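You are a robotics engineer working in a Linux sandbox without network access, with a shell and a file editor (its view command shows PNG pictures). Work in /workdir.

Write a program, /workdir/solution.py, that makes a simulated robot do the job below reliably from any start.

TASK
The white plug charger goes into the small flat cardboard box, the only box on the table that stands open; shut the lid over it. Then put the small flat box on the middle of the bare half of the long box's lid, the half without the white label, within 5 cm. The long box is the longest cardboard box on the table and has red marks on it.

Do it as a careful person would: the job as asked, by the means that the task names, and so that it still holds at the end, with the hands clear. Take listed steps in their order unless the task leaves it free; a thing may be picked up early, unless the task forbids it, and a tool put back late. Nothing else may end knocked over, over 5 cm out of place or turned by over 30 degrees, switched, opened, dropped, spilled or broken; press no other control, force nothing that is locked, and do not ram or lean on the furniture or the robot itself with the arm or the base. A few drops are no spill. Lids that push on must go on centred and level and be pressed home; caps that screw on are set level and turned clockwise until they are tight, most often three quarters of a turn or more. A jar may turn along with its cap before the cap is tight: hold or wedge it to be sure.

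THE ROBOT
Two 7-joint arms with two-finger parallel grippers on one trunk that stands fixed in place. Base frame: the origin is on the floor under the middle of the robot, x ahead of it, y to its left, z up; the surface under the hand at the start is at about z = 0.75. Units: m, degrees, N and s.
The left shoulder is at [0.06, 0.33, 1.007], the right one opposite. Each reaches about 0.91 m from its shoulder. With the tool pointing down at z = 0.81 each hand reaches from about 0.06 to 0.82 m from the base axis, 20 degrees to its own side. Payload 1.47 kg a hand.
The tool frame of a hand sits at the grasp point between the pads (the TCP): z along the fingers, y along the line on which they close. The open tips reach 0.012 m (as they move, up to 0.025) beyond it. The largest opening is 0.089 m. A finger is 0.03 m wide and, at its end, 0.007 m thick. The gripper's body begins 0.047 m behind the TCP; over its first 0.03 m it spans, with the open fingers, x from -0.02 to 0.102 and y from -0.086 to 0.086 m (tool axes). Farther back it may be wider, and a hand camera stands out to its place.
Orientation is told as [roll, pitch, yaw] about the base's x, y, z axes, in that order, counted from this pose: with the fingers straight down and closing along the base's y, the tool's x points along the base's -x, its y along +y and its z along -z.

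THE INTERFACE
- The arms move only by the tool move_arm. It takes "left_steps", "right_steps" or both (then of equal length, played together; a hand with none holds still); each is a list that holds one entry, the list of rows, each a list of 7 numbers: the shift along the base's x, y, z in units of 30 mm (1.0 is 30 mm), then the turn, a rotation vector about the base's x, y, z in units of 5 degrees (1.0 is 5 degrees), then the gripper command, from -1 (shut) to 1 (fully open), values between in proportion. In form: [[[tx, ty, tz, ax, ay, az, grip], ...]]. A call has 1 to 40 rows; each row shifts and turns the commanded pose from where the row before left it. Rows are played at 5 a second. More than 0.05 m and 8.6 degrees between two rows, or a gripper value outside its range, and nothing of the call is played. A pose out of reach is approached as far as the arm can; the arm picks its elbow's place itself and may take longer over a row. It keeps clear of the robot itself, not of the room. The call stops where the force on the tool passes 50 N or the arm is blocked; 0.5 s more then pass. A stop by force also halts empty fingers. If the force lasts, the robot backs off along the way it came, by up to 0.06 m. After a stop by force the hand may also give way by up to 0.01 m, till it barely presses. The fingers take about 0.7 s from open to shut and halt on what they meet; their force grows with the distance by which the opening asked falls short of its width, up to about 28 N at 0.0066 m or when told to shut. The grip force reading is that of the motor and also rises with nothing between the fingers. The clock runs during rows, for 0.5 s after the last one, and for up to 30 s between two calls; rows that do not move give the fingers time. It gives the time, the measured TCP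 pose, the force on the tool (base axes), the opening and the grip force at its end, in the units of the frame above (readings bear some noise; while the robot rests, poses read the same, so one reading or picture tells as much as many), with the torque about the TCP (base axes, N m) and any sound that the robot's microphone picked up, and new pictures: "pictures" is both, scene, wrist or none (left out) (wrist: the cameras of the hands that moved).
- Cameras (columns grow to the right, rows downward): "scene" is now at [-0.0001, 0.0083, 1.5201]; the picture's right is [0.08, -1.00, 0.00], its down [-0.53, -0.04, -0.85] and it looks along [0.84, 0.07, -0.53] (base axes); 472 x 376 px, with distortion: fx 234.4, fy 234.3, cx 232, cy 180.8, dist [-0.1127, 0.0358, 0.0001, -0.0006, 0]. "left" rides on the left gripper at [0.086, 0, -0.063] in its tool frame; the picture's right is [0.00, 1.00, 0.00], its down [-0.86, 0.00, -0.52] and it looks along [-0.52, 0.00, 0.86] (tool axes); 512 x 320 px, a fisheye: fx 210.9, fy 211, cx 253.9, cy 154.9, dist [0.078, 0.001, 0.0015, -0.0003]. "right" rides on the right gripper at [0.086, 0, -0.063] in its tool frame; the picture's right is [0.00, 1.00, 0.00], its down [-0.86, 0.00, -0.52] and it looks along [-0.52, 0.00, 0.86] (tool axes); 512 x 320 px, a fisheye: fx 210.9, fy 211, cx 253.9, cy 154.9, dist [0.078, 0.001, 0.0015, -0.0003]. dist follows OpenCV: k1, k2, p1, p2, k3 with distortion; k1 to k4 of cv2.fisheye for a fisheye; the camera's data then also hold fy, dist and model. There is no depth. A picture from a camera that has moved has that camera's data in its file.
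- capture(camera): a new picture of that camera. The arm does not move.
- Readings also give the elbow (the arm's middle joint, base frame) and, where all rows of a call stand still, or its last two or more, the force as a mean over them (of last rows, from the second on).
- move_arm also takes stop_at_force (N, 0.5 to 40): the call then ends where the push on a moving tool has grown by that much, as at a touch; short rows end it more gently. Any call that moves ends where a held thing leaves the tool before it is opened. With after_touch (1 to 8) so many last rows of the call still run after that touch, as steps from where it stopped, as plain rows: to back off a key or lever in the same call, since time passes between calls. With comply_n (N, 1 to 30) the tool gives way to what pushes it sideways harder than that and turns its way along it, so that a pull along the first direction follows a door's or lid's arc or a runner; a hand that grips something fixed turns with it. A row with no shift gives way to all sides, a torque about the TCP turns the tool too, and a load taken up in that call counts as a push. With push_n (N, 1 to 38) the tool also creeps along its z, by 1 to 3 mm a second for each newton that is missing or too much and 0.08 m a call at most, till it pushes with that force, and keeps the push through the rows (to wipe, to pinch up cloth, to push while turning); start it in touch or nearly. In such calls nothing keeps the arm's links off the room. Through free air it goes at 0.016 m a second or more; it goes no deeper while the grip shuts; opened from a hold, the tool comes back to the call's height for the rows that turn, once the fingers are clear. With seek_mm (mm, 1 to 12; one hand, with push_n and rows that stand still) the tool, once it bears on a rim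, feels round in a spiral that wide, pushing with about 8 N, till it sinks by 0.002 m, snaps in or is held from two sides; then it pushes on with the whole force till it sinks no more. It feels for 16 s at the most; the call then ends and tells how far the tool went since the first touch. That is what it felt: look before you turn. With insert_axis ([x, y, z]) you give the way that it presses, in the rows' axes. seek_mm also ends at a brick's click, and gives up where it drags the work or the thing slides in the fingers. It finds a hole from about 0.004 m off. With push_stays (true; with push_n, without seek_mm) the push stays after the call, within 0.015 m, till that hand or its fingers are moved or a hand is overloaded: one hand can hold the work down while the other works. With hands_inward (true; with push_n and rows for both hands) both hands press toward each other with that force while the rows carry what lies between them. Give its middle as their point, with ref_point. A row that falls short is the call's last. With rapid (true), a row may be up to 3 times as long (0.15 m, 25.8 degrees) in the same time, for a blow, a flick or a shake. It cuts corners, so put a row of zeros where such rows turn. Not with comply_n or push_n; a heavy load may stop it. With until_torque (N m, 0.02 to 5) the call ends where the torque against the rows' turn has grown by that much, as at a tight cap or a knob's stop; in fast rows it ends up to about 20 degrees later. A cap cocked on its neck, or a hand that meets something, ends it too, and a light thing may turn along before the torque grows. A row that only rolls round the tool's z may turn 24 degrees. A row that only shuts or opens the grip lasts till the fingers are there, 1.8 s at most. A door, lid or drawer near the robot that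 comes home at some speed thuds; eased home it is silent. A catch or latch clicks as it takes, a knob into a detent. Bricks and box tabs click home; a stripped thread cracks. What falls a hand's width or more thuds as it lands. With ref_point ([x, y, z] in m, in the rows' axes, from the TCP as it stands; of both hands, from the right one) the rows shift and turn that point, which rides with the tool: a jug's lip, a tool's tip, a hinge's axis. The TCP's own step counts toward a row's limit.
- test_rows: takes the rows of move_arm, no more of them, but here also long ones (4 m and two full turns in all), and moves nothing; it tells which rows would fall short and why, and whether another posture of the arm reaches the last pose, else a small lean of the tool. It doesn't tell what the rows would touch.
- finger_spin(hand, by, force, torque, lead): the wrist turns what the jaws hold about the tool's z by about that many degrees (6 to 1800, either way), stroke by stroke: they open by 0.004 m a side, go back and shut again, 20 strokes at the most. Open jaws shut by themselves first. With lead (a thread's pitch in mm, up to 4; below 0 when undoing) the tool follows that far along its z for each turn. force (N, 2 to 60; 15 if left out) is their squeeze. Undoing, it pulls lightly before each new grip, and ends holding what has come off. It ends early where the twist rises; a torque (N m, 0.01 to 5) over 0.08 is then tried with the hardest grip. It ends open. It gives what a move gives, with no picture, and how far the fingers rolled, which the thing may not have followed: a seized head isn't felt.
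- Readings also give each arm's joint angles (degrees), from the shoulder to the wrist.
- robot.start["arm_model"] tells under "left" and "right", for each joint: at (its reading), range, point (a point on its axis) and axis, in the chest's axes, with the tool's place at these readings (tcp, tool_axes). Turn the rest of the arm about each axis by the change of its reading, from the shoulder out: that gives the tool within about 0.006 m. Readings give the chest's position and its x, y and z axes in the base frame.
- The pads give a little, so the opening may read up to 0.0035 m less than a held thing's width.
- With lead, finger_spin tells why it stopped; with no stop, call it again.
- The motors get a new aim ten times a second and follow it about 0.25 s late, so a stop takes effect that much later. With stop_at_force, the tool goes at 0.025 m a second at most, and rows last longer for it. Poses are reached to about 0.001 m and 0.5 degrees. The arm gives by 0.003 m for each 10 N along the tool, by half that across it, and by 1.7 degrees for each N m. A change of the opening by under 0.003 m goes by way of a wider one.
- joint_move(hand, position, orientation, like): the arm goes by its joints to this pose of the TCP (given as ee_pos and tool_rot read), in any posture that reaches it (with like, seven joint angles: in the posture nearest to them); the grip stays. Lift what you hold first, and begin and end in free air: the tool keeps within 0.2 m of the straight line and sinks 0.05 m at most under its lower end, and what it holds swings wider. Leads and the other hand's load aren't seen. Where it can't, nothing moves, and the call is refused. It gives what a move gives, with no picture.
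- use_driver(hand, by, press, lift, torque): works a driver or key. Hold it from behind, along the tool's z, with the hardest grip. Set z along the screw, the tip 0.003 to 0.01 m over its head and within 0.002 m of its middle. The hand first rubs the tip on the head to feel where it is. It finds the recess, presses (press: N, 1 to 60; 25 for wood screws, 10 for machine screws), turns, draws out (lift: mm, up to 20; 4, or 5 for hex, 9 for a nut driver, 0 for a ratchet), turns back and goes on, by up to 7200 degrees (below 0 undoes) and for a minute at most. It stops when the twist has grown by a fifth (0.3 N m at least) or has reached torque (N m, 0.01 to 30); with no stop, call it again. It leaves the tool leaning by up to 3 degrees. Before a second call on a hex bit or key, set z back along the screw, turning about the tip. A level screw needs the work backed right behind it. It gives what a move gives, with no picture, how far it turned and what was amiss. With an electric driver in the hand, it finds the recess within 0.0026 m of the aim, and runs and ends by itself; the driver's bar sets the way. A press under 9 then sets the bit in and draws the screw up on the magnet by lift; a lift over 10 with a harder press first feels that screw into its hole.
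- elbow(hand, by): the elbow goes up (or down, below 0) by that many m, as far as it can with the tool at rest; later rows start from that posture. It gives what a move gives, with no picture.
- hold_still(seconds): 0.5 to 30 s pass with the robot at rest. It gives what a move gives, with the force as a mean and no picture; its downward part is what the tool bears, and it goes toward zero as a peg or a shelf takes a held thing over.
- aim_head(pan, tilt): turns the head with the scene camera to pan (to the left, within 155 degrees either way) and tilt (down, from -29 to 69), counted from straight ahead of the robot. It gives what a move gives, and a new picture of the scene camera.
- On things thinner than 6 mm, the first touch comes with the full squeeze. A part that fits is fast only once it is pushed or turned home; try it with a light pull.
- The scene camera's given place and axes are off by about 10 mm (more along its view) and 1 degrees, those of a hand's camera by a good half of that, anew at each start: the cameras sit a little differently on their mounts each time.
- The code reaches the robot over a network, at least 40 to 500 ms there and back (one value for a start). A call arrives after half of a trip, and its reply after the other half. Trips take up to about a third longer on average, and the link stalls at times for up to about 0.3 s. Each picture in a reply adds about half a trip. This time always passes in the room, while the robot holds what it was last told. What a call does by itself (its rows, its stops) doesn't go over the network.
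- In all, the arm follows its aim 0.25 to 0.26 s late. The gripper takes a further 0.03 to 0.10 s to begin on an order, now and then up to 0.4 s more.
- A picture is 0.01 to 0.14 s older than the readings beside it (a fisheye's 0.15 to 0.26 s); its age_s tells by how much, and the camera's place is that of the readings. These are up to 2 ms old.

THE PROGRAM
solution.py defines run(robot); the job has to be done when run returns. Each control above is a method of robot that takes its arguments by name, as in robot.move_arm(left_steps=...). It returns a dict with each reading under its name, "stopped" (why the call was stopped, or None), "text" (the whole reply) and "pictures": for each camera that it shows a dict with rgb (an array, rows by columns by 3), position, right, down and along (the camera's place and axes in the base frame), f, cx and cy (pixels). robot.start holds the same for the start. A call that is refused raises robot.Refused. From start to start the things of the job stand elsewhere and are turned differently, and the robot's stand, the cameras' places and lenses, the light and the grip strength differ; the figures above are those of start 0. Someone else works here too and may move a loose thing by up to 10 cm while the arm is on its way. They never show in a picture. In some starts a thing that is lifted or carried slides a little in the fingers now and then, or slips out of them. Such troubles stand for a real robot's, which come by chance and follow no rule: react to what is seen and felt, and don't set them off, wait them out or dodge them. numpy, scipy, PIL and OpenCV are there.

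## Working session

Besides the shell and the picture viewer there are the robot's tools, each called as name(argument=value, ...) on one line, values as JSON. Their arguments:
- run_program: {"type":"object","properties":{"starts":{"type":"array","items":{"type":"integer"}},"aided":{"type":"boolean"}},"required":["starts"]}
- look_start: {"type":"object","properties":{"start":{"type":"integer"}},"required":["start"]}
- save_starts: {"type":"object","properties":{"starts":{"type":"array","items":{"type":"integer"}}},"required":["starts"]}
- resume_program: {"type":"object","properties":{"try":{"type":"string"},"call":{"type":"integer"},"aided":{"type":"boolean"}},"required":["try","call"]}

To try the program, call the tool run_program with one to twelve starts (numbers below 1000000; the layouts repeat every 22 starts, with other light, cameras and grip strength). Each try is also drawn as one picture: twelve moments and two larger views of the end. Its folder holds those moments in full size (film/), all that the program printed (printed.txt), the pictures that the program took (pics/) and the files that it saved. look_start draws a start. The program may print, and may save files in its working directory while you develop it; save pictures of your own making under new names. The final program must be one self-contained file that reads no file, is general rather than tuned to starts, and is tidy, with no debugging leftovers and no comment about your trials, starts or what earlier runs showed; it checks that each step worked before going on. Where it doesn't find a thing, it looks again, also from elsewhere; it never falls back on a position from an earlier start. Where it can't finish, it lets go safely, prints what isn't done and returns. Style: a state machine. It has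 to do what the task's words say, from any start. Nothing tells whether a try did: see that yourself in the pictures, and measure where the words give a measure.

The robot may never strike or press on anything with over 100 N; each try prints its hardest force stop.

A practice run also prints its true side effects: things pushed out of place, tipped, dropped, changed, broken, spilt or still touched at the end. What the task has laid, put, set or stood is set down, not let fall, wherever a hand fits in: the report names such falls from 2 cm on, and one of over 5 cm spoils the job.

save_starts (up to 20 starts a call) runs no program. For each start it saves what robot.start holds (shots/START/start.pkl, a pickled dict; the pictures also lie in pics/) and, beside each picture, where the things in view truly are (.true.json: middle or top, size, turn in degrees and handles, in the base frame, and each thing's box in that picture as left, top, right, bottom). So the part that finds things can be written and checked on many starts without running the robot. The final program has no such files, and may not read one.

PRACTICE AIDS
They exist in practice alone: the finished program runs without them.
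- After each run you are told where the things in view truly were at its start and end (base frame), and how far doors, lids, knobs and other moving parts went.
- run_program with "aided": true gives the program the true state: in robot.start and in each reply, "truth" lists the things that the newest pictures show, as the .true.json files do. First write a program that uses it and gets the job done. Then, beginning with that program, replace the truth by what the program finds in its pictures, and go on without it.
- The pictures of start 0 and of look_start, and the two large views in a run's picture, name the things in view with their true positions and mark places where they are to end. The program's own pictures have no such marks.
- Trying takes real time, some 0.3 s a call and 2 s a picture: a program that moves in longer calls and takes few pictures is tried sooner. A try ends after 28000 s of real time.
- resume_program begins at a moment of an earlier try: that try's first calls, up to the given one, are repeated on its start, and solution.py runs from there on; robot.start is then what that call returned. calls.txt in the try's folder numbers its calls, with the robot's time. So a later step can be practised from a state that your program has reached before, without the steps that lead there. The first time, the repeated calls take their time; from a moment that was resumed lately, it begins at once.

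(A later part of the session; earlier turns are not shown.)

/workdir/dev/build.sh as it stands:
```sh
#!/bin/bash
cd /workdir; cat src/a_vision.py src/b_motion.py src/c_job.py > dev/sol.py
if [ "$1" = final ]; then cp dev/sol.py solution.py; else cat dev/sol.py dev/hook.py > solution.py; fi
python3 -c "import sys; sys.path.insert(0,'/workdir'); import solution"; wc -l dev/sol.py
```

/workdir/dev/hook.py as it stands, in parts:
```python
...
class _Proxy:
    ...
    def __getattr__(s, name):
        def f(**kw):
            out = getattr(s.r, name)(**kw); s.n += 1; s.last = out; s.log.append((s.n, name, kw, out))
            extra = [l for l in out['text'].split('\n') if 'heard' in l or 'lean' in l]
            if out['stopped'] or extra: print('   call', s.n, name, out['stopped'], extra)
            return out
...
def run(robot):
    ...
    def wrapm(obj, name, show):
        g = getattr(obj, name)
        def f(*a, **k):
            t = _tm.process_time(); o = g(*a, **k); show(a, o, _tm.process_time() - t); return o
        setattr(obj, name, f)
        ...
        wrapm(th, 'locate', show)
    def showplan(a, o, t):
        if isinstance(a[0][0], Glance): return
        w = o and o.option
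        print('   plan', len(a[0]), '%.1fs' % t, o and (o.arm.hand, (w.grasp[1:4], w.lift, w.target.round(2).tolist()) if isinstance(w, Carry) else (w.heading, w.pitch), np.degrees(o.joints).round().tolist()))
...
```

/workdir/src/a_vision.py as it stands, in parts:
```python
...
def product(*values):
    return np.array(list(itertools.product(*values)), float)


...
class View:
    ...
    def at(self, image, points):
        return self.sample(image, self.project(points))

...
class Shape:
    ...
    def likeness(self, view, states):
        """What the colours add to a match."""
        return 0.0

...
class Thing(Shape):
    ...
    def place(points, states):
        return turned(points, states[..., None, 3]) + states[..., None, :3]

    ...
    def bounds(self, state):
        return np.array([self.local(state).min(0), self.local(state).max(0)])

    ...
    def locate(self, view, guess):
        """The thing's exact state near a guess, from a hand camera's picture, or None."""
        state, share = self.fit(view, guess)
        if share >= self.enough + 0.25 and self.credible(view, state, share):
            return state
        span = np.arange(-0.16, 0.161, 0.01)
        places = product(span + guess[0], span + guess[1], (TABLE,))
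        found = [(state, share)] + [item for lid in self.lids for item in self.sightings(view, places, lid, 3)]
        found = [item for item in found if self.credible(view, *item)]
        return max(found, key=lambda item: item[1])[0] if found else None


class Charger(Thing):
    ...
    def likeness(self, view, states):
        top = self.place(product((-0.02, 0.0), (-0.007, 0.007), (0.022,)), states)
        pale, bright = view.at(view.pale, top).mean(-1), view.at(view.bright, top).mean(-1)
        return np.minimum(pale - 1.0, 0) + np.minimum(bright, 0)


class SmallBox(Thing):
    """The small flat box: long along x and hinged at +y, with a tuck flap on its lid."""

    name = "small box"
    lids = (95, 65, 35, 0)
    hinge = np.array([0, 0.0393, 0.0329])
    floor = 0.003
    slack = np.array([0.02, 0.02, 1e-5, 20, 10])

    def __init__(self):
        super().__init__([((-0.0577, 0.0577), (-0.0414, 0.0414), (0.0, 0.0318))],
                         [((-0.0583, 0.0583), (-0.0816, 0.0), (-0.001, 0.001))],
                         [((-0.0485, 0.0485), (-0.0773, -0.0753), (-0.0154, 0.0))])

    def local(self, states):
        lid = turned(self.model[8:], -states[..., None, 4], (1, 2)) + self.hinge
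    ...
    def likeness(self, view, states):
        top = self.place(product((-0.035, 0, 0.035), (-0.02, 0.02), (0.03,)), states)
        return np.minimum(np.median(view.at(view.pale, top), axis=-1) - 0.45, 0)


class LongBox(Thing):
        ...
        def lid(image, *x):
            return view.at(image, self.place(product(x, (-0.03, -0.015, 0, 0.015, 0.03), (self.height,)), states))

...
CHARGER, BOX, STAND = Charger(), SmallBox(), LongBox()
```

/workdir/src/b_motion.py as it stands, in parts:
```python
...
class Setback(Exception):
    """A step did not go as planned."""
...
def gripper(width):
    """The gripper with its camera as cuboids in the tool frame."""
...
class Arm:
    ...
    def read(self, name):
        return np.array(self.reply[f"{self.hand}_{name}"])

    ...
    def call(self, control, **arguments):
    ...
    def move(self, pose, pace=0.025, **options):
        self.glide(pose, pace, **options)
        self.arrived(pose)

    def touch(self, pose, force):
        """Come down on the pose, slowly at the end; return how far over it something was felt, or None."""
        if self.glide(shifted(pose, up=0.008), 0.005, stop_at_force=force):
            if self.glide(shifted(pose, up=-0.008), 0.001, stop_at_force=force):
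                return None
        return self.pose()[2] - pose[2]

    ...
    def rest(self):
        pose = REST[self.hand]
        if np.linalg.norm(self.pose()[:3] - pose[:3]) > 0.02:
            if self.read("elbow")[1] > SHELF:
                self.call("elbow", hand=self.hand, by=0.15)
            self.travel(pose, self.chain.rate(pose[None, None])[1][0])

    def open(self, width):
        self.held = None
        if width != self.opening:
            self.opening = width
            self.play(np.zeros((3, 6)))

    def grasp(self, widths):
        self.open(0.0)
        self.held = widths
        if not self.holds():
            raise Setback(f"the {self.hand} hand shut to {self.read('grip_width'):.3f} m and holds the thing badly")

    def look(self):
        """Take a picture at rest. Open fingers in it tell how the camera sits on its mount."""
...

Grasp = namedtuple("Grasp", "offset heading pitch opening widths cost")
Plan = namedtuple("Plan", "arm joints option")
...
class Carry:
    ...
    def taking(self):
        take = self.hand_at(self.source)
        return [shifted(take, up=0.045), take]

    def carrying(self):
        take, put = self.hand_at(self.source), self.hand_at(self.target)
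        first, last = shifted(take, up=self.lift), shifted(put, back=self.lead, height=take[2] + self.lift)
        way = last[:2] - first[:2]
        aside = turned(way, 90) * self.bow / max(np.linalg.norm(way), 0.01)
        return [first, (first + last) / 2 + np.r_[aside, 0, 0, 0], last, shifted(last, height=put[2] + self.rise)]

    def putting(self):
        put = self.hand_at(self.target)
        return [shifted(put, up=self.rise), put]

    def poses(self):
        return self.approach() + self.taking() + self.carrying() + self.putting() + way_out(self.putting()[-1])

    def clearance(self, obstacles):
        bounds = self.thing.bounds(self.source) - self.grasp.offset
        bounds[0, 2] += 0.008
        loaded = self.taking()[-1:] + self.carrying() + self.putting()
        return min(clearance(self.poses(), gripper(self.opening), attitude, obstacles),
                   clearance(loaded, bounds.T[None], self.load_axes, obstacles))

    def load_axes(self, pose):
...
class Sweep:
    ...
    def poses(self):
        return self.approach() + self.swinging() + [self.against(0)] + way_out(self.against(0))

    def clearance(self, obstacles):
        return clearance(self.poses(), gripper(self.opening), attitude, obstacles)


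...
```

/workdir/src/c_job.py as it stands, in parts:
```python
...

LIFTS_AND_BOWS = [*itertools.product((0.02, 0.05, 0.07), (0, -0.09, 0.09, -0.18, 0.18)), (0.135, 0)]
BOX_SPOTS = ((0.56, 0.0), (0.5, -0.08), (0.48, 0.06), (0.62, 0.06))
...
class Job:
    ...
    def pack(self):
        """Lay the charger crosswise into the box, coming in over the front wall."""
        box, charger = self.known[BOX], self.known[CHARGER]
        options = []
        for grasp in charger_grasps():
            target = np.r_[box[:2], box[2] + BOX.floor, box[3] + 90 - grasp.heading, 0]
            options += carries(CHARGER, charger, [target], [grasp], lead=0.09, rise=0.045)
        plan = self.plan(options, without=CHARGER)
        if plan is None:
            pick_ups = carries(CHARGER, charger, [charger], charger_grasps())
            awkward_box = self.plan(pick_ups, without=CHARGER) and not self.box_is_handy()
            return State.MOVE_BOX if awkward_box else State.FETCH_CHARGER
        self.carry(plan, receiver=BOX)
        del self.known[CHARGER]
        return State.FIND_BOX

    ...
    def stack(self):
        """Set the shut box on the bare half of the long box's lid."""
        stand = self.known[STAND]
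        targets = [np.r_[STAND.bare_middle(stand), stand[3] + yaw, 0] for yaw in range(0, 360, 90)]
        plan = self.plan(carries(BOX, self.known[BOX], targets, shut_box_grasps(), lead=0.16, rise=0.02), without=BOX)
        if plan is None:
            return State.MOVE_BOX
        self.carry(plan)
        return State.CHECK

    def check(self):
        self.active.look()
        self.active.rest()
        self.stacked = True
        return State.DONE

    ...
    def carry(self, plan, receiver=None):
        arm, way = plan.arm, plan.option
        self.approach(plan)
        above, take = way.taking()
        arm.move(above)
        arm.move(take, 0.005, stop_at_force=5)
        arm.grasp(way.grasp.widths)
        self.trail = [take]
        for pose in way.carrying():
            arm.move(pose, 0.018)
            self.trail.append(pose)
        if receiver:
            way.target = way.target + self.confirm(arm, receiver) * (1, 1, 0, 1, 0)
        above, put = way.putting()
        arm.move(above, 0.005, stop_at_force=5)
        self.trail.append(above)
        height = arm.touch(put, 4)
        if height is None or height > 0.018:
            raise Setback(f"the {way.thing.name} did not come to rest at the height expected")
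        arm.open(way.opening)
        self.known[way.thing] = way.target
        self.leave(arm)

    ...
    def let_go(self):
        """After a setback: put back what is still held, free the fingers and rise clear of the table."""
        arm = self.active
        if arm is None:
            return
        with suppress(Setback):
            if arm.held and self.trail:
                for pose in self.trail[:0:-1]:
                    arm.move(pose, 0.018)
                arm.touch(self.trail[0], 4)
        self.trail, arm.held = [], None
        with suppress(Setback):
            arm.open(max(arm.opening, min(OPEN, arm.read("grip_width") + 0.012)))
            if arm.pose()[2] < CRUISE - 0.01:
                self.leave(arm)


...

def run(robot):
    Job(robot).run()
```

```bash
cd /workdir; python3 - <<'E'
s=open('src/a_vision.py').read()
s=s.replace('''    floor = 0.003
''','''    sticker = np.array([0.017, 0.0225, 0.035])
    floor = 0.003
''').replace('''        return np.minimum(np.median(view.at(view.pale, top), axis=-1) - 0.45, 0)
''','''        sticker = view.at(view.pale, self.place(self.sticker[None], states))[..., 0]
        return np.minimum(np.median(view.at(view.pale, top), axis=-1) - 0.45, 0) - 0.05 * (sticker < 1.6)

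    def stray(self, view, state):
        """How far the shut box lies from this state, told by the blue sticker on its lid."""
        span = np.arange(-0.1, 0.1, 0.002)
        level = product(span, span, self.sticker[2:])
        blue = level[view.at(view.pale, self.place(level, state)) > 1.85]
        if len(blue) < 20:
            return np.inf
        return np.linalg.norm(np.median(blue, axis=0) - self.sticker)
''').replace("return max(found, key=lambda item: item[1])[0] if found else None","return max(found, key=lambda item: item[1] + self.likeness(view, item[0]))[0] if found else None")
open('src/a_vision.py','w').write(s)
s=open('src/b_motion.py').read()
s=s.replace('''        bounds = self.thing.bounds(self.source) - self.grasp.offset
        bounds[0, 2] += 0.008
        loaded = self.taking()[-1:] + self.carrying() + self.putting()
        return min(clearance(self.poses(), gripper(self.opening), attitude, obstacles),
                   clearance(loaded, bounds.T[None], self.load_axes, obstacles))
''','''        """The room left round the hand and its load, even if the load sags in the fingers while it is carried."""
        load = (self.thing.bounds(self.source) - self.grasp.offset).T[None]
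        sagging, landing = load - ((0, 0), (0, 0), (SAG, 0)), load + ((0, 0), (0, 0), (0.015, 0))
        return min(clearance(self.poses(), gripper(self.opening), attitude, obstacles),
                   clearance(self.carrying() + self.putting()[:1], sagging, self.load_axes, obstacles),
                   clearance(self.putting(), landing, self.load_axes, obstacles))
''').replace('''Grasp = namedtuple''','''SAG = 0.027

Grasp = namedtuple''')
open('src/b_motion.py','w').write(s)
s=open('src/c_job.py').read()
s=s.replace("(0.02, 0.05, 0.07)","(0.02, 0.07, 0.1)").replace("(0.135, 0)","(0.155, 0)").replace("lead=0.09, rise=0.045","lead=0.09, rise=0.063").replace("lead=0.16, rise=0.02","lead=0.16, rise=0.042")
s=s.replace('''        arm.move(above, 0.005, stop_at_force=5)
''','''        arm.move(above, 0.018)
''').replace("arm.touch(put, 4)","arm.touch(put, 5)").replace("height > 0.018","height > SAG").replace("arm.touch(self.trail[0], 4)","arm.touch(self.trail[0], 5)")
s=s.replace('''        self.active.look()
        self.active.rest()
''','''        """See that the box lies where it was set down, and take the hand away."""
        if BOX.stray(self.look(self.active), self.known[BOX]) > 0.035:
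            raise Setback("the small box does not lie where it was set down")
        self.active.rest()
''')
open('src/c_job.py','w').write(s)
s=open('dev/hook.py').read()
s=s.replace("print('   call', s.n, name, out['stopped'], extra)","print('   call', s.n, name, (out['stopped'] or '').replace('the force on the tool changed by as much as was asked','FORCE').replace(\"; the commanded pose now lies on the row's line, as far along as the tool got\",''), extra or '')")
s=s.replace("    def showplan","    wrapm(BOX, 'stray', lambda a, o, t: print('   stray', o))\n    def showplan")
s=s.replace("def run(robot):\n    p = _Proxy(robot)","""import builtins as _b
_OUT = open('trace.txt', 'w')
def print(*a):
    _b.print(*a, file=_OUT, flush=True)
    if not str(a[0]).startswith(' ') and '->' not in a: _b.print(*[str(x)[:130] for x in a])
def run(robot):
    p = _Proxy(robot)""")
open('dev/hook.py','w').write(s)
E
sed -i 's/^_OUT = open(.trace.txt., .w.)$//; s/_b.print(\*a, file=_OUT, flush=True)/_b.print(*a, file=open("trace.txt", "a"), flush=True)/' dev/hook.py
dev/build.sh; cd dev; export OMP_NUM_THREADS=1 OPENBLAS_NUM_THREADS=1; (timeout 500 python3 tcover.py 0 11 > /tmp/c1.txt &  timeout 500 python3 tcover.py 11 36 > /tmp/c2.txt; wait); cat /tmp/c1.txt; grep -E "FAIL|l155|l100" /tmp/c2.txt
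```

```text
1115 dev/sol.py
0 |pack |move_ r h0 p25 l20 b0 |pack r h180 p35 l20 b0 |l270/0 |stack l h0 p38 l20 b0 3s
1 |pack l h180 p35 l20 b0 |l270/0 |stack l h0 p38 l20 b0 2s
2 |pack r h0 p35 l20 b0 |r90/15 |stack l h0 p38 l20 b0 2s
3 |pack |fetch r h270 p10 l20 b0 |pack |move_ r h0 p10 l20 b0 |pack r h0 p35 l20 b0 |l270/0 |stack l h0 p30 l20 b0 6s
4 |pack |move_ l h180 p10 l20 b0 |pack r h180 p35 l20 b0 |r90/0 |stack l h0 p30 l20 b0 3s
5 |pack r h180 p35 l70 b-9 |r90/0 |stack l h180 p38 l20 b0 3s
6 |pack |fetch r h270 p10 l20 b0 |pack r h0 p35 l20 b0 |r90/0 |stack l h0 p30 l20 b0 3s
7 |pack |move_ l h180 p10 l20 b0 |pack r h0 p35 l20 b0 |r90/0 |stack l h0 p30 l20 b0 3s
8 |pack r h0 p35 l70 b0 |r90/0 |stack l h0 p30 l20 b0 2s
9 |pack r h0 p35 l20 b0 |r90/0 |stack l h0 p30 l20 b0 2s
10 |pack r h0 p35 l70 b18 |r90/0 |stack l h0 p38 l20 b0 2s
31 |pack r h180 p35 l20 b0 |r90/0 |stack l h0 p30 l100 b0 3s
34 |pack l h180 p35 l100 b0 |l120/30 |stack l h180 p38 l20 b0 2s
```

run_program(starts=[0,3,5,6], aided=true)

```text
start 0: the program ran to its end; ended at 261 s after 127 calls; force stops 0; side effects: none; picture: runs/010_start0/film.png
truly, at the start (base frame, m): plug charger middle [0.839, -0.347, 0.762], turned 135.0 degrees; small flat box lid middle [0.687, -0.092, 0.828], turned to 95.0 degrees (shut 0.0, open 170.0); small flat box middle [0.729, -0.095, 0.767], turned 85.0 degrees; bare front half of the long box lid top [0.881, 0.163, 0.831], turned -95.0 degrees
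truly, at the end (base frame, m): small flat box top [0.883, 0.163, 0.834], turned -6.0 degrees; small flat box lid middle [0.883, 0.16, 0.865], turned to 0.1 degrees (shut 0.0, open 170.0); small flat box middle [0.883, 0.163, 0.848], turned -6.0 degrees; bare front half of the long box lid top [0.881, 0.163, 0.831], turned -95.0 degrees; free end of the full spare tape roll middle [0.424, 0.539, 0.984], turned to 0.0 degrees (shut -10.0, open 178.0); full spare tape roll middle [0.41, 0.6, 0.984], turned -90.0 degrees; twelve volt two amp adapter box lid middle [0.2, 0.614, 1.008], turned to -0.0 degrees (shut 0.0, open 170.0); twelve volt two amp adapter box middle [0.2, 0.61, 0.984], turned -87.0 degrees
truly, parts that move: small flat box lid turns from 0 (shut) to 170 (open) degrees: 95 at the start, -0 to 95 on the way, 0.1 at the end; free end of the full spare tape roll turns from -10 (shut) to 178 (open) degrees: 0 at the start, 0 to 0 on the way, 0 at the end; twelve volt two amp adapter box lid turns from 0 (shut) to 170 (open) degrees: -0 at the start, -0 to -0 on the way, -0 at the end; gashed adapter box lid turns from 0 (shut) to 170 (open) degrees: -0 at the start, -0 to -0 on the way, -0 at the end; flat adapter box lid turns from 0 (shut) to 170 (open) degrees: -0 at the start, -0 to -0 on the way, -0 at the end; long box lid turns from 0 (shut) to 170 (open) degrees: -0 at the start, -0 to -0 on the way, -0 at the end; free end of the packing tape roll turns from -10 (shut) to 178 (open) degrees: 0 at the start, 0 to 0 on the way, 0 at the end; small carton back long flap turns from 0 (shut) to 170 (open) degrees: 0 at the start, 0 to 0 on the way, 0 at the end
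FIND_CHARGER: the charger was not found
The job is done.

start 3: the program ran to its end; ended at 265 s after 119 calls; force stops 0; side effects: none; picture: runs/010_start3/film.png
truly, at the start (base frame, m): plug charger middle [0.729, -0.067, 0.762], turned 79.0 degrees; small flat box top [0.55, 0.13, 0.753], turned 87.0 degrees; small flat box lid middle [0.508, 0.132, 0.828], turned to 95.0 degrees (shut 0.0, open 170.0); small flat box middle [0.55, 0.13, 0.767], turned 87.0 degrees; bare front half of the long box lid top [0.881, 0.163, 0.831], turned -95.0 degrees; free end of the full spare tape roll middle [0.424, 0.539, 0.984], turned to 0.0 degrees (shut -10.0, open 178.0); full spare tape roll middle [0.41, 0.6, 0.984], turned -90.0 degrees; twelve volt two amp adapter box lid middle [0.2, 0.614, 1.008], turned to -0.0 degrees (shut 0.0, open 170.0); twelve volt two amp adapter box middle [0.2, 0.61, 0.984], turned -87.0 degrees; free end of the packing tape roll middle [0.731, -0.327, 0.774], turned to 0.0 degrees (shut -10.0, open 178.0)
truly, at the end (base frame, m): small flat box top [0.884, 0.166, 0.834], turned -1.0 degrees; small flat box lid middle [0.884, 0.162, 0.865], turned to 0.0 degrees (shut 0.0, open 170.0); small flat box middle [0.884, 0.166, 0.848], turned -1.0 degrees; bare front half of the long box lid top [0.881, 0.163, 0.831], turned -95.0 degrees; free end of the full spare tape roll middle [0.424, 0.539, 0.984], turned to 0.0 degrees (shut -10.0, open 178.0); full spare tape roll middle [0.41, 0.6, 0.984], turned -90.0 degrees; twelve volt two amp adapter box lid middle [0.2, 0.614, 1.008], turned to -0.0 degrees (shut 0.0, open 170.0); twelve volt two amp adapter box middle [0.2, 0.61, 0.984], turned -87.0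 degrees
truly, parts that move: small flat box lid turns from 0 (shut) to 170 (open) degrees: 95 at the start, -0 to 95.2 on the way, 0 at the end; free end of the full spare tape roll turns from -10 (shut) to 178 (open) degrees: 0 at the start, 0 to 0 on the way, 0 at the end; twelve volt two amp adapter box lid turns from 0 (shut) to 170 (open) degrees: -0 at the start, -0 to -0 on the way, -0 at the end; free end of the packing tape roll turns from -10 (shut) to 178 (open) degrees: 0 at the start, 0 to 0 on the way, 0 at the end; gashed adapter box lid turns from 0 (shut) to 170 (open) degrees: -0 at the start, -0 to -0 on the way, -0 at the end; flat adapter box lid turns from 0 (shut) to 170 (open) degrees: -0 at the start, -0 to -0 on the way, -0 at the end; long box lid turns from 0 (shut) to 170 (open) degrees: -0 at the start, -0 to -0 on the way, -0 at the end; small carton left end flap turns from 0 (shut) to 170 (open) degrees: 0 at the start, 0 to 0 on the way, 0 at the end
MOVE_BOX: the small box did not come to rest at the height expected
The job is done.

start 5: the program ran to its end; ended at 199 s after 87 calls; force stops 0; side effects: none; picture: runs/010_start5/film.png
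truly, at the start (base frame, m): plug charger middle [0.708, -0.26, 0.762], turned 124.0 degrees; small flat box top [0.541, -0.142, 0.753], turned 178.0 degrees; small flat box lid middle [0.539, -0.185, 0.828], turned to 95.0 degrees (shut 0.0, open 170.0); small flat box middle [0.541, -0.142, 0.767], turned 178.0 degrees; bare front half of the long box lid top [0.881, 0.163, 0.831], turned -95.0 degrees; free end of the packing tape roll middle [0.731, -0.309, 0.774], turned to 0.0 degrees (shut -10.0, open 178.0); packing tape roll middle [0.75, -0.368, 0.774], turned -90.0 degrees
truly, at the end (base frame, m): small flat box top [0.885, 0.164, 0.834], turned 174.0 degrees; small flat box lid middle [0.886, 0.167, 0.865], turned to -0.0 degrees (shut 0.0, open 170.0); small flat box middle [0.885, 0.164, 0.848], turned 174.0 degrees; bare front half of the long box lid top [0.881, 0.163, 0.831], turned -95.0 degrees; free end of the full spare tape roll middle [0.424, 0.539, 0.984], turned to 0.0 degrees (shut -10.0, open 178.0); full spare tape roll middle [0.41, 0.6, 0.984], turned -90.0 degrees; twelve volt two amp adapter box lid middle [0.2, 0.614, 1.008], turned to -0.0 degrees (shut 0.0, open 170.0); twelve volt two amp adapter box middle [0.2, 0.61, 0.984], turned -87.0 degrees
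truly, parts that move: small flat box lid turns from 0 (shut) to 170 (open) degrees: 95 at the start, -0 to 95 on the way, -0 at the end; free end of the packing tape roll turns from -10 (shut) to 178 (open) degrees: 0 at the start, 0 to 0 on the way, 0 at the end; free end of the full spare tape roll turns from -10 (shut) to 178 (open) degrees: 0 at the start, 0 to 0 on the way, 0 at the end; gashed adapter box lid turns from 0 (shut) to 170 (open) degrees: -0 at the start, -0 to -0 on the way, -0 at the end; flat adapter box lid turns from 0 (shut) to 170 (open) degrees: -0 at the start, -0 to -0 on the way, -0 at the end; long box lid turns from 0 (shut) to 170 (open) degrees: -0 at the start, -0 to -0 on the way, -0 at the end; twelve volt two amp adapter box lid turns from 0 (shut) to 170 (open) degrees: -0 at the start, -0 to -0 on the way, -0 at the end; small carton back long flap turns from 0 (shut) to 170 (open) degrees: 0 at the start, 0 to 0 on the way, 0 at the end
PACK: what the right hand held has slipped out
The job is done.

start 6: the program ran to its end; ended at 199 s after 86 calls; force stops 0; side effects: none; picture: runs/010_start6/film.png
truly, at the start (base frame, m): plug charger middle [0.761, -0.251, 0.762], turned 97.0 degrees; small flat box top [0.475, -0.111, 0.753], turned 2.0 degrees; small flat box lid middle [0.474, -0.069, 0.828], turned to 95.0 degrees (shut 0.0, open 170.0); small flat box middle [0.475, -0.111, 0.767], turned 2.0 degrees; bare front half of the long box lid top [0.831, 0.213, 0.831], turned -95.0 degrees; free end of the packing tape roll middle [0.745, -0.391, 0.774], turned to 0.0 degrees (shut -10.0, open 178.0); free end of the full spare tape roll middle [0.374, 0.589, 0.984], turned to 0.0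 degrees (shut -10.0, open 178.0)
truly, at the end (base frame, m): small flat box top [0.834, 0.213, 0.834], turned -6.0 degrees; small flat box lid middle [0.833, 0.21, 0.865], turned to 0.0 degrees (shut 0.0, open 170.0); small flat box middle [0.834, 0.213, 0.848], turned -6.0 degrees; bare front half of the long box lid top [0.831, 0.213, 0.831], turned -95.0 degrees; free end of the full spare tape roll middle [0.374, 0.589, 0.984], turned to 0.0 degrees (shut -10.0, open 178.0); full spare tape roll middle [0.36, 0.65, 0.984], turned -90.0 degrees
truly, parts that move: small flat box lid turns from 0 (shut) to 170 (open) degrees: 95 at the start, -0 to 95 on the way, 0 at the end; free end of the packing tape roll turns from -10 (shut) to 178 (open) degrees: 0 at the start, 0 to 0 on the way, 0 at the end; free end of the full spare tape roll turns from -10 (shut) to 178 (open) degrees: 0 at the start, 0 to 0 on the way, 0 at the end; gashed adapter box lid turns from 0 (shut) to 170 (open) degrees: -0 at the start, -0 to -0 on the way, -0 at the end; flat adapter box lid turns from 0 (shut) to 170 (open) degrees: -0 at the start, -0 to -0 on the way, -0 at the end; long box lid turns from 0 (shut) to 170 (open) degrees: -0 at the start, -0 to -0 on the way, -0 at the end; small carton back long flap turns from 0 (shut) to 170 (open) degrees: 0 at the start, 0 to 0 on the way, 0 at the end; small carton front long flap turns from 0 (shut) to 170 (open) degrees: -0 at the start, -0 to -0 on the way, -0 at the end
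The job is done.
```

```bash
cd /workdir; cat > dev/tr.sh <<'E'
#!/bin/bash
for d in "$@"; do for f in /workdir/runs/$d*/trace.txt; do echo "== $f"; grep -v "^   call.*FORCE $\|^   call.*FORCE \[" $f | sed 's/  */ /g; s/small box/box/; s/ cpu.*//; s/0.056999999999999995/.057/' | cut -c1-170; done; done
E
chmod +x dev/tr.sh; dev/tr.sh 010_start0 | head -50;  dev/tr.sh 010_start3 | head -40; dev/tr.sh 010_start5 | head -24; grep -h stray runs/010*/trace.txt
```

```text
== /workdir/runs/010_start0/trace.txt
SURVEY -> FIND_BOX call 3 t 8
 see 5 box [ 0.7293 -0.0954 0.75 84.7704 95.1564] err 0.3 -0.4 -0.2
FIND_BOX -> FIND_CHARGER call 5 t 12
 see 7 charger None 
 see 10 charger None 
 see 12 charger None 
 see 14 charger None 
FIND_CHARGER: the charger was not found
SURVEY -> FIND_BOX call 16 t 37
 see 18 box [ 0.7289 -0.0955 0.75 84.8029 95.09 ] err -0.1 -0.5 -0.2
FIND_BOX -> FIND_CHARGER call 18 t 41
 see 20 charger [ 0.8396 -0.3468 0.75 134.6518 0. ] err 0.6 0.2 -0.3
FIND_CHARGER -> PACK call 20 t 46
 plan 288 0.6s None
 plan 192 0.3s ('right', ((180, 35, .057), 0.02, [0.84, -0.35, 0.75, 134.65, 0.0]), [17.0, 41.0, -12.0, 70.0, -26.0, 51.0, 68.0])
PACK -> MOVE_BOX call 20 t 46
 plan 1152 0.3s ('right', ((0, 25, 0.024), 0.02, [0.62, 0.06, 0.75, 0.0, 95.09]), [2.0, 55.0, 9.0, 40.0, 18.0, 80.0, -80.0])
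 see 22 box [ 0.7296 -0.0962 0.75 84.7656 95.1323] err 0.6 -1.2 -0.2
 see 25 box [ 0.7288 -0.0961 0.75 85.1211 94.9082] err -0.2 -1.1 0.1
 grasp 28 0.0027 24.3
 touch 35 0.00040373226319956323 [1. 0.3 0.8]
MOVE_BOX -> FIND_BOX call 38 t 84
 see 39 box [ 0.6224 0.0601 0.75 -0.2803 95.2653] err 0.4 -0.9 -0.3
FIND_BOX -> FIND_CHARGER call 39 t 84
 see 42 charger [ 0.8391 -0.3472 0.75 135.3872 0. ] err 0.1 -0.2 0.4
FIND_CHARGER -> PACK call 42 t 90
 plan 288 0.7s ('right', ((180, 35, .057), 0.02, [0.62, 0.06, 0.75, 269.72, 0.0]), [39.0, 50.0, -49.0, 72.0, 10.0, 47.0, 49.0])
 see 44 charger [ 0.8396 -0.3471 0.75 135.6618 0. ] err 0.6 -0.1 0.7
 see 47 charger [ 0.8392 -0.3467 0.75 135.0363 0. ] err 0.2 0.3 0.0
 grasp 50 0.0361 27.8
 see 55 box [ 0.6226 0.0604 0.75 -0.2875 95.1768] err 0.6 -0.6 -0.3
 touch 58 -0.00056053176502735 [ 0.1 -1.1 1. ]
PACK -> FIND_BOX call 61 t 130
 see 62 box [ 0.6223 0.0598 0.75 -0.5044 94.6769] err 0.3 -1.2 -0.5
FIND_BOX -> SHUT call 62 t 131
 plan 36 0.3s ('left', (270, 0), [22.0, 24.0, -5.0, 84.0, 2.0, 73.0, -74.0])
 see 65 box [ 0.6243 0.0638 0.75 0.018 94.2796] err 2.3 2.8 0.0
 call 74 move_arm ['heard: click']
 touch 75 -0.0003983708805439523 [-0.3 -0.8 0.6]
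SHUT -> FIND_BOX call 77 t 166
 see 78 box [ 0.6242 0.064 0.75 0.6762 -1.6424] err 2.2 4.0 0.7
FIND_BOX -> FIND_STAND call 78 t 167
 see 81 long box None 
 see 85 long box None 
 see 88 long box [ 0.9697 0.056 0.75 -6.9635 0. ] err 23.7 -101.0 -2.0
FIND_STAND -> STACK call 88 t 188
 plan 768 2.7s None
STACK -> MOVE_BOX call 88 t 188
 plan 1536 0.7s ('left', ((0, 30, 0.089), 0.02, [0.62, 0.06, 0.75, -0.0, -1.64]), [40.0, 4.0, -9.0, 123.0, -30.0, 31.0, 56.0])
== /workdir/runs/010_start3/trace.txt
SURVEY -> FIND_BOX call 3 t 8
 see 5 box [ 0.5479 0.1292 0.75 86.4416 94.2889] err -2.1 -0.8 -0.6
FIND_BOX -> FIND_CHARGER call 5 t 14
 see 7 charger [ 0.7278 -0.0671 0.75 78.9067 0. ] err -1.2 -0.1 -0.1
FIND_CHARGER -> PACK call 7 t 18
 plan 288 0.7s None
 plan 192 0.4s ('right', ((0, 35, .057), 0.02, [0.73, -0.07, 0.75, 78.91, 0.0]), [-2.0, 34.0, 12.0, 79.0, 31.0, 59.0, -86.0])
PACK -> MOVE_BOX call 7 t 18
 plan 1152 0.6s ('right', ((0, 10, 0.024), 0.02, [0.56, 0.0, 0.75, 0.0, 94.29]), [16.0, 34.0, 26.0, 77.0, -7.0, 66.0, -47.0])
 see 9 box [ 0.5498 0.1286 0.75 86.3791 94.608 ] err -0.2 -1.4 -0.6
 see 12 box [ 0.5496 0.1288 0.75 86.5442 95.0207] err -0.4 -1.2 -0.5
 grasp 15 0.0 22.5
 touch 22 None [0.7 0.2 0.2]
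MOVE_BOX: the box did not come to rest at the height expected
 touch 29 None [ 0.5 -1. 0.6]
SURVEY -> FIND_BOX call 34 t 78
 see 37 box [ 0.5431 0.2136 0.75 102.9279 94.2992] err -1.9 -1.4 -1.1
FIND_BOX -> FIND_CHARGER call 37 t 86
 see 39 charger [ 0.7275 -0.0671 0.75 78.8213 0. ] err -1.5 -0.1 -0.2
FIND_CHARGER -> PACK call 39 t 90
 plan 288 0.7s None
 plan 192 0.4s ('right', ((0, 35, .057), 0.02, [0.73, -0.07, 0.75, 78.82, 0.0]), [-2.0, 34.0, 12.0, 79.0, 31.0, 59.0, -86.0])
PACK -> MOVE_BOX call 39 t 90
 plan 1536 0.4s ('right', ((0, 25, 0.024), 0.02, [0.62, 0.06, 0.75, 0.0, 94.3]), [31.0, 48.0, 8.0, 54.0, 18.0, 69.0, -72.0])
 see 41 box [ 0.5445 0.2136 0.75 102.7691 94.6883] err -0.5 -1.4 -1.2
 see 44 box [ 0.5446 0.2137 0.75 102.9926 94.6551] err -0.4 -1.3 -1.0
 grasp 47 0.0029 24.5
 touch 54 0.00040373226319956323 [-0.2 -0.1 1. ]
MOVE_BOX -> FIND_BOX call 57 t 132
 see 58 box [ 0.6215 0.0607 0.75 -0.7224 95.0894] err -0.5 -0.3 -0.7
FIND_BOX -> FIND_CHARGER call 58 t 133
 see 61 charger [ 0.7276 -0.0673 0.75 78.8009 0. ] err -1.4 -0.3 -0.2
FIND_CHARGER -> PACK call 61 t 138
 plan 288 0.8s ('right', ((0, 35, .057), 0.02, [0.62, 0.06, 0.75, 89.28, 0.0]), [-2.0, 34.0, 12.0, 79.0, 31.0, 59.0, -86.0])
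 see 63 charger [ 0.7282 -0.0684 0.75 78.9878 0. ] err -0.8 -1.4 -0.0
 see 66 charger [ 0.7288 -0.0683 0.75 78.8436 0. ] err -0.2 -1.3 -0.2
 grasp 69 0.036 27.8
 see 74 box [ 0.6226 0.0599 0.75 -0.6139 96.6897] err 0.6 -1.1 -0.6
 touch 77 0.0009393990931196861 [-1.2 -0.1 0.4]
== /workdir/runs/010_start5/trace.txt
SURVEY -> FIND_BOX call 3 t 8
 see 5 box [ 0.5406 -0.1413 0.75 177.5256 95.1535] err -0.4 0.7 -0.5
FIND_BOX -> FIND_CHARGER call 5 t 12
 see 8 charger [ 0.7075 -0.2605 0.75 123.9744 0. ] err -0.5 -0.5 -0.0
FIND_CHARGER -> PACK call 8 t 19
 plan 288 1.9s ('right', ((180, 35, .057), 0.07, [0.54, -0.14, 0.75, 87.53, 0.0]), [31.0, 25.0, -11.0, 92.0, -35.0, 60.0, 94.0])
 see 10 charger [ 0.7072 -0.2598 0.75 124.2961 0. ] err -0.8 0.2 0.3
 see 13 charger [ 0.7075 -0.2596 0.75 124.4328 0. ] err -0.5 0.4 0.4
 grasp 16 0.0362 23.2
 call 18 move_arm stopped in row 11 (right hand): the held thing left the tool; the commanded pose is now the measured one 
PACK: what the right hand held has slipped out
SURVEY -> FIND_BOX call 23 t 51
 see 25 box [ 0.5406 -0.1413 0.75 177.4885 95.1931] err -0.4 0.7 -0.5
FIND_BOX -> FIND_CHARGER call 25 t 55
 see 27 charger [ 0.7032 -0.1421 0.75 119.8959 0. ] err -0.8 1.9 -0.1
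FIND_CHARGER -> PACK call 27 t 59
 plan 288 1.3s ('left', ((180, 35, .057), 0.02, [0.54, -0.14, 0.75, 87.49, 0.0]), [31.0, 35.0, 0.0, 81.0, 28.0, 35.0, -48.0])
 see 29 charger [ 0.7039 -0.1424 0.75 119.9572 0. ] err -0.1 1.6 -0.0
 see 32 charger [ 0.7036 -0.1427 0.75 120.1142 0. ] err -0.4 1.3 0.1
 grasp 35 0.0361 22.0
 see 40 box [ 0.5409 -0.1421 0.75 177.5749 96.7665] err -0.1 -0.1 -0.4
 touch 43 -0.00026077730203610816 [-0.4 0.1 0. ]
PACK -> FIND_BOX call 46 t 102
   stray 0.0018027756377321368
   stray 0.0011180339887499361
   stray 0.0011180339887497625
   stray 0.0011180339887499361
```

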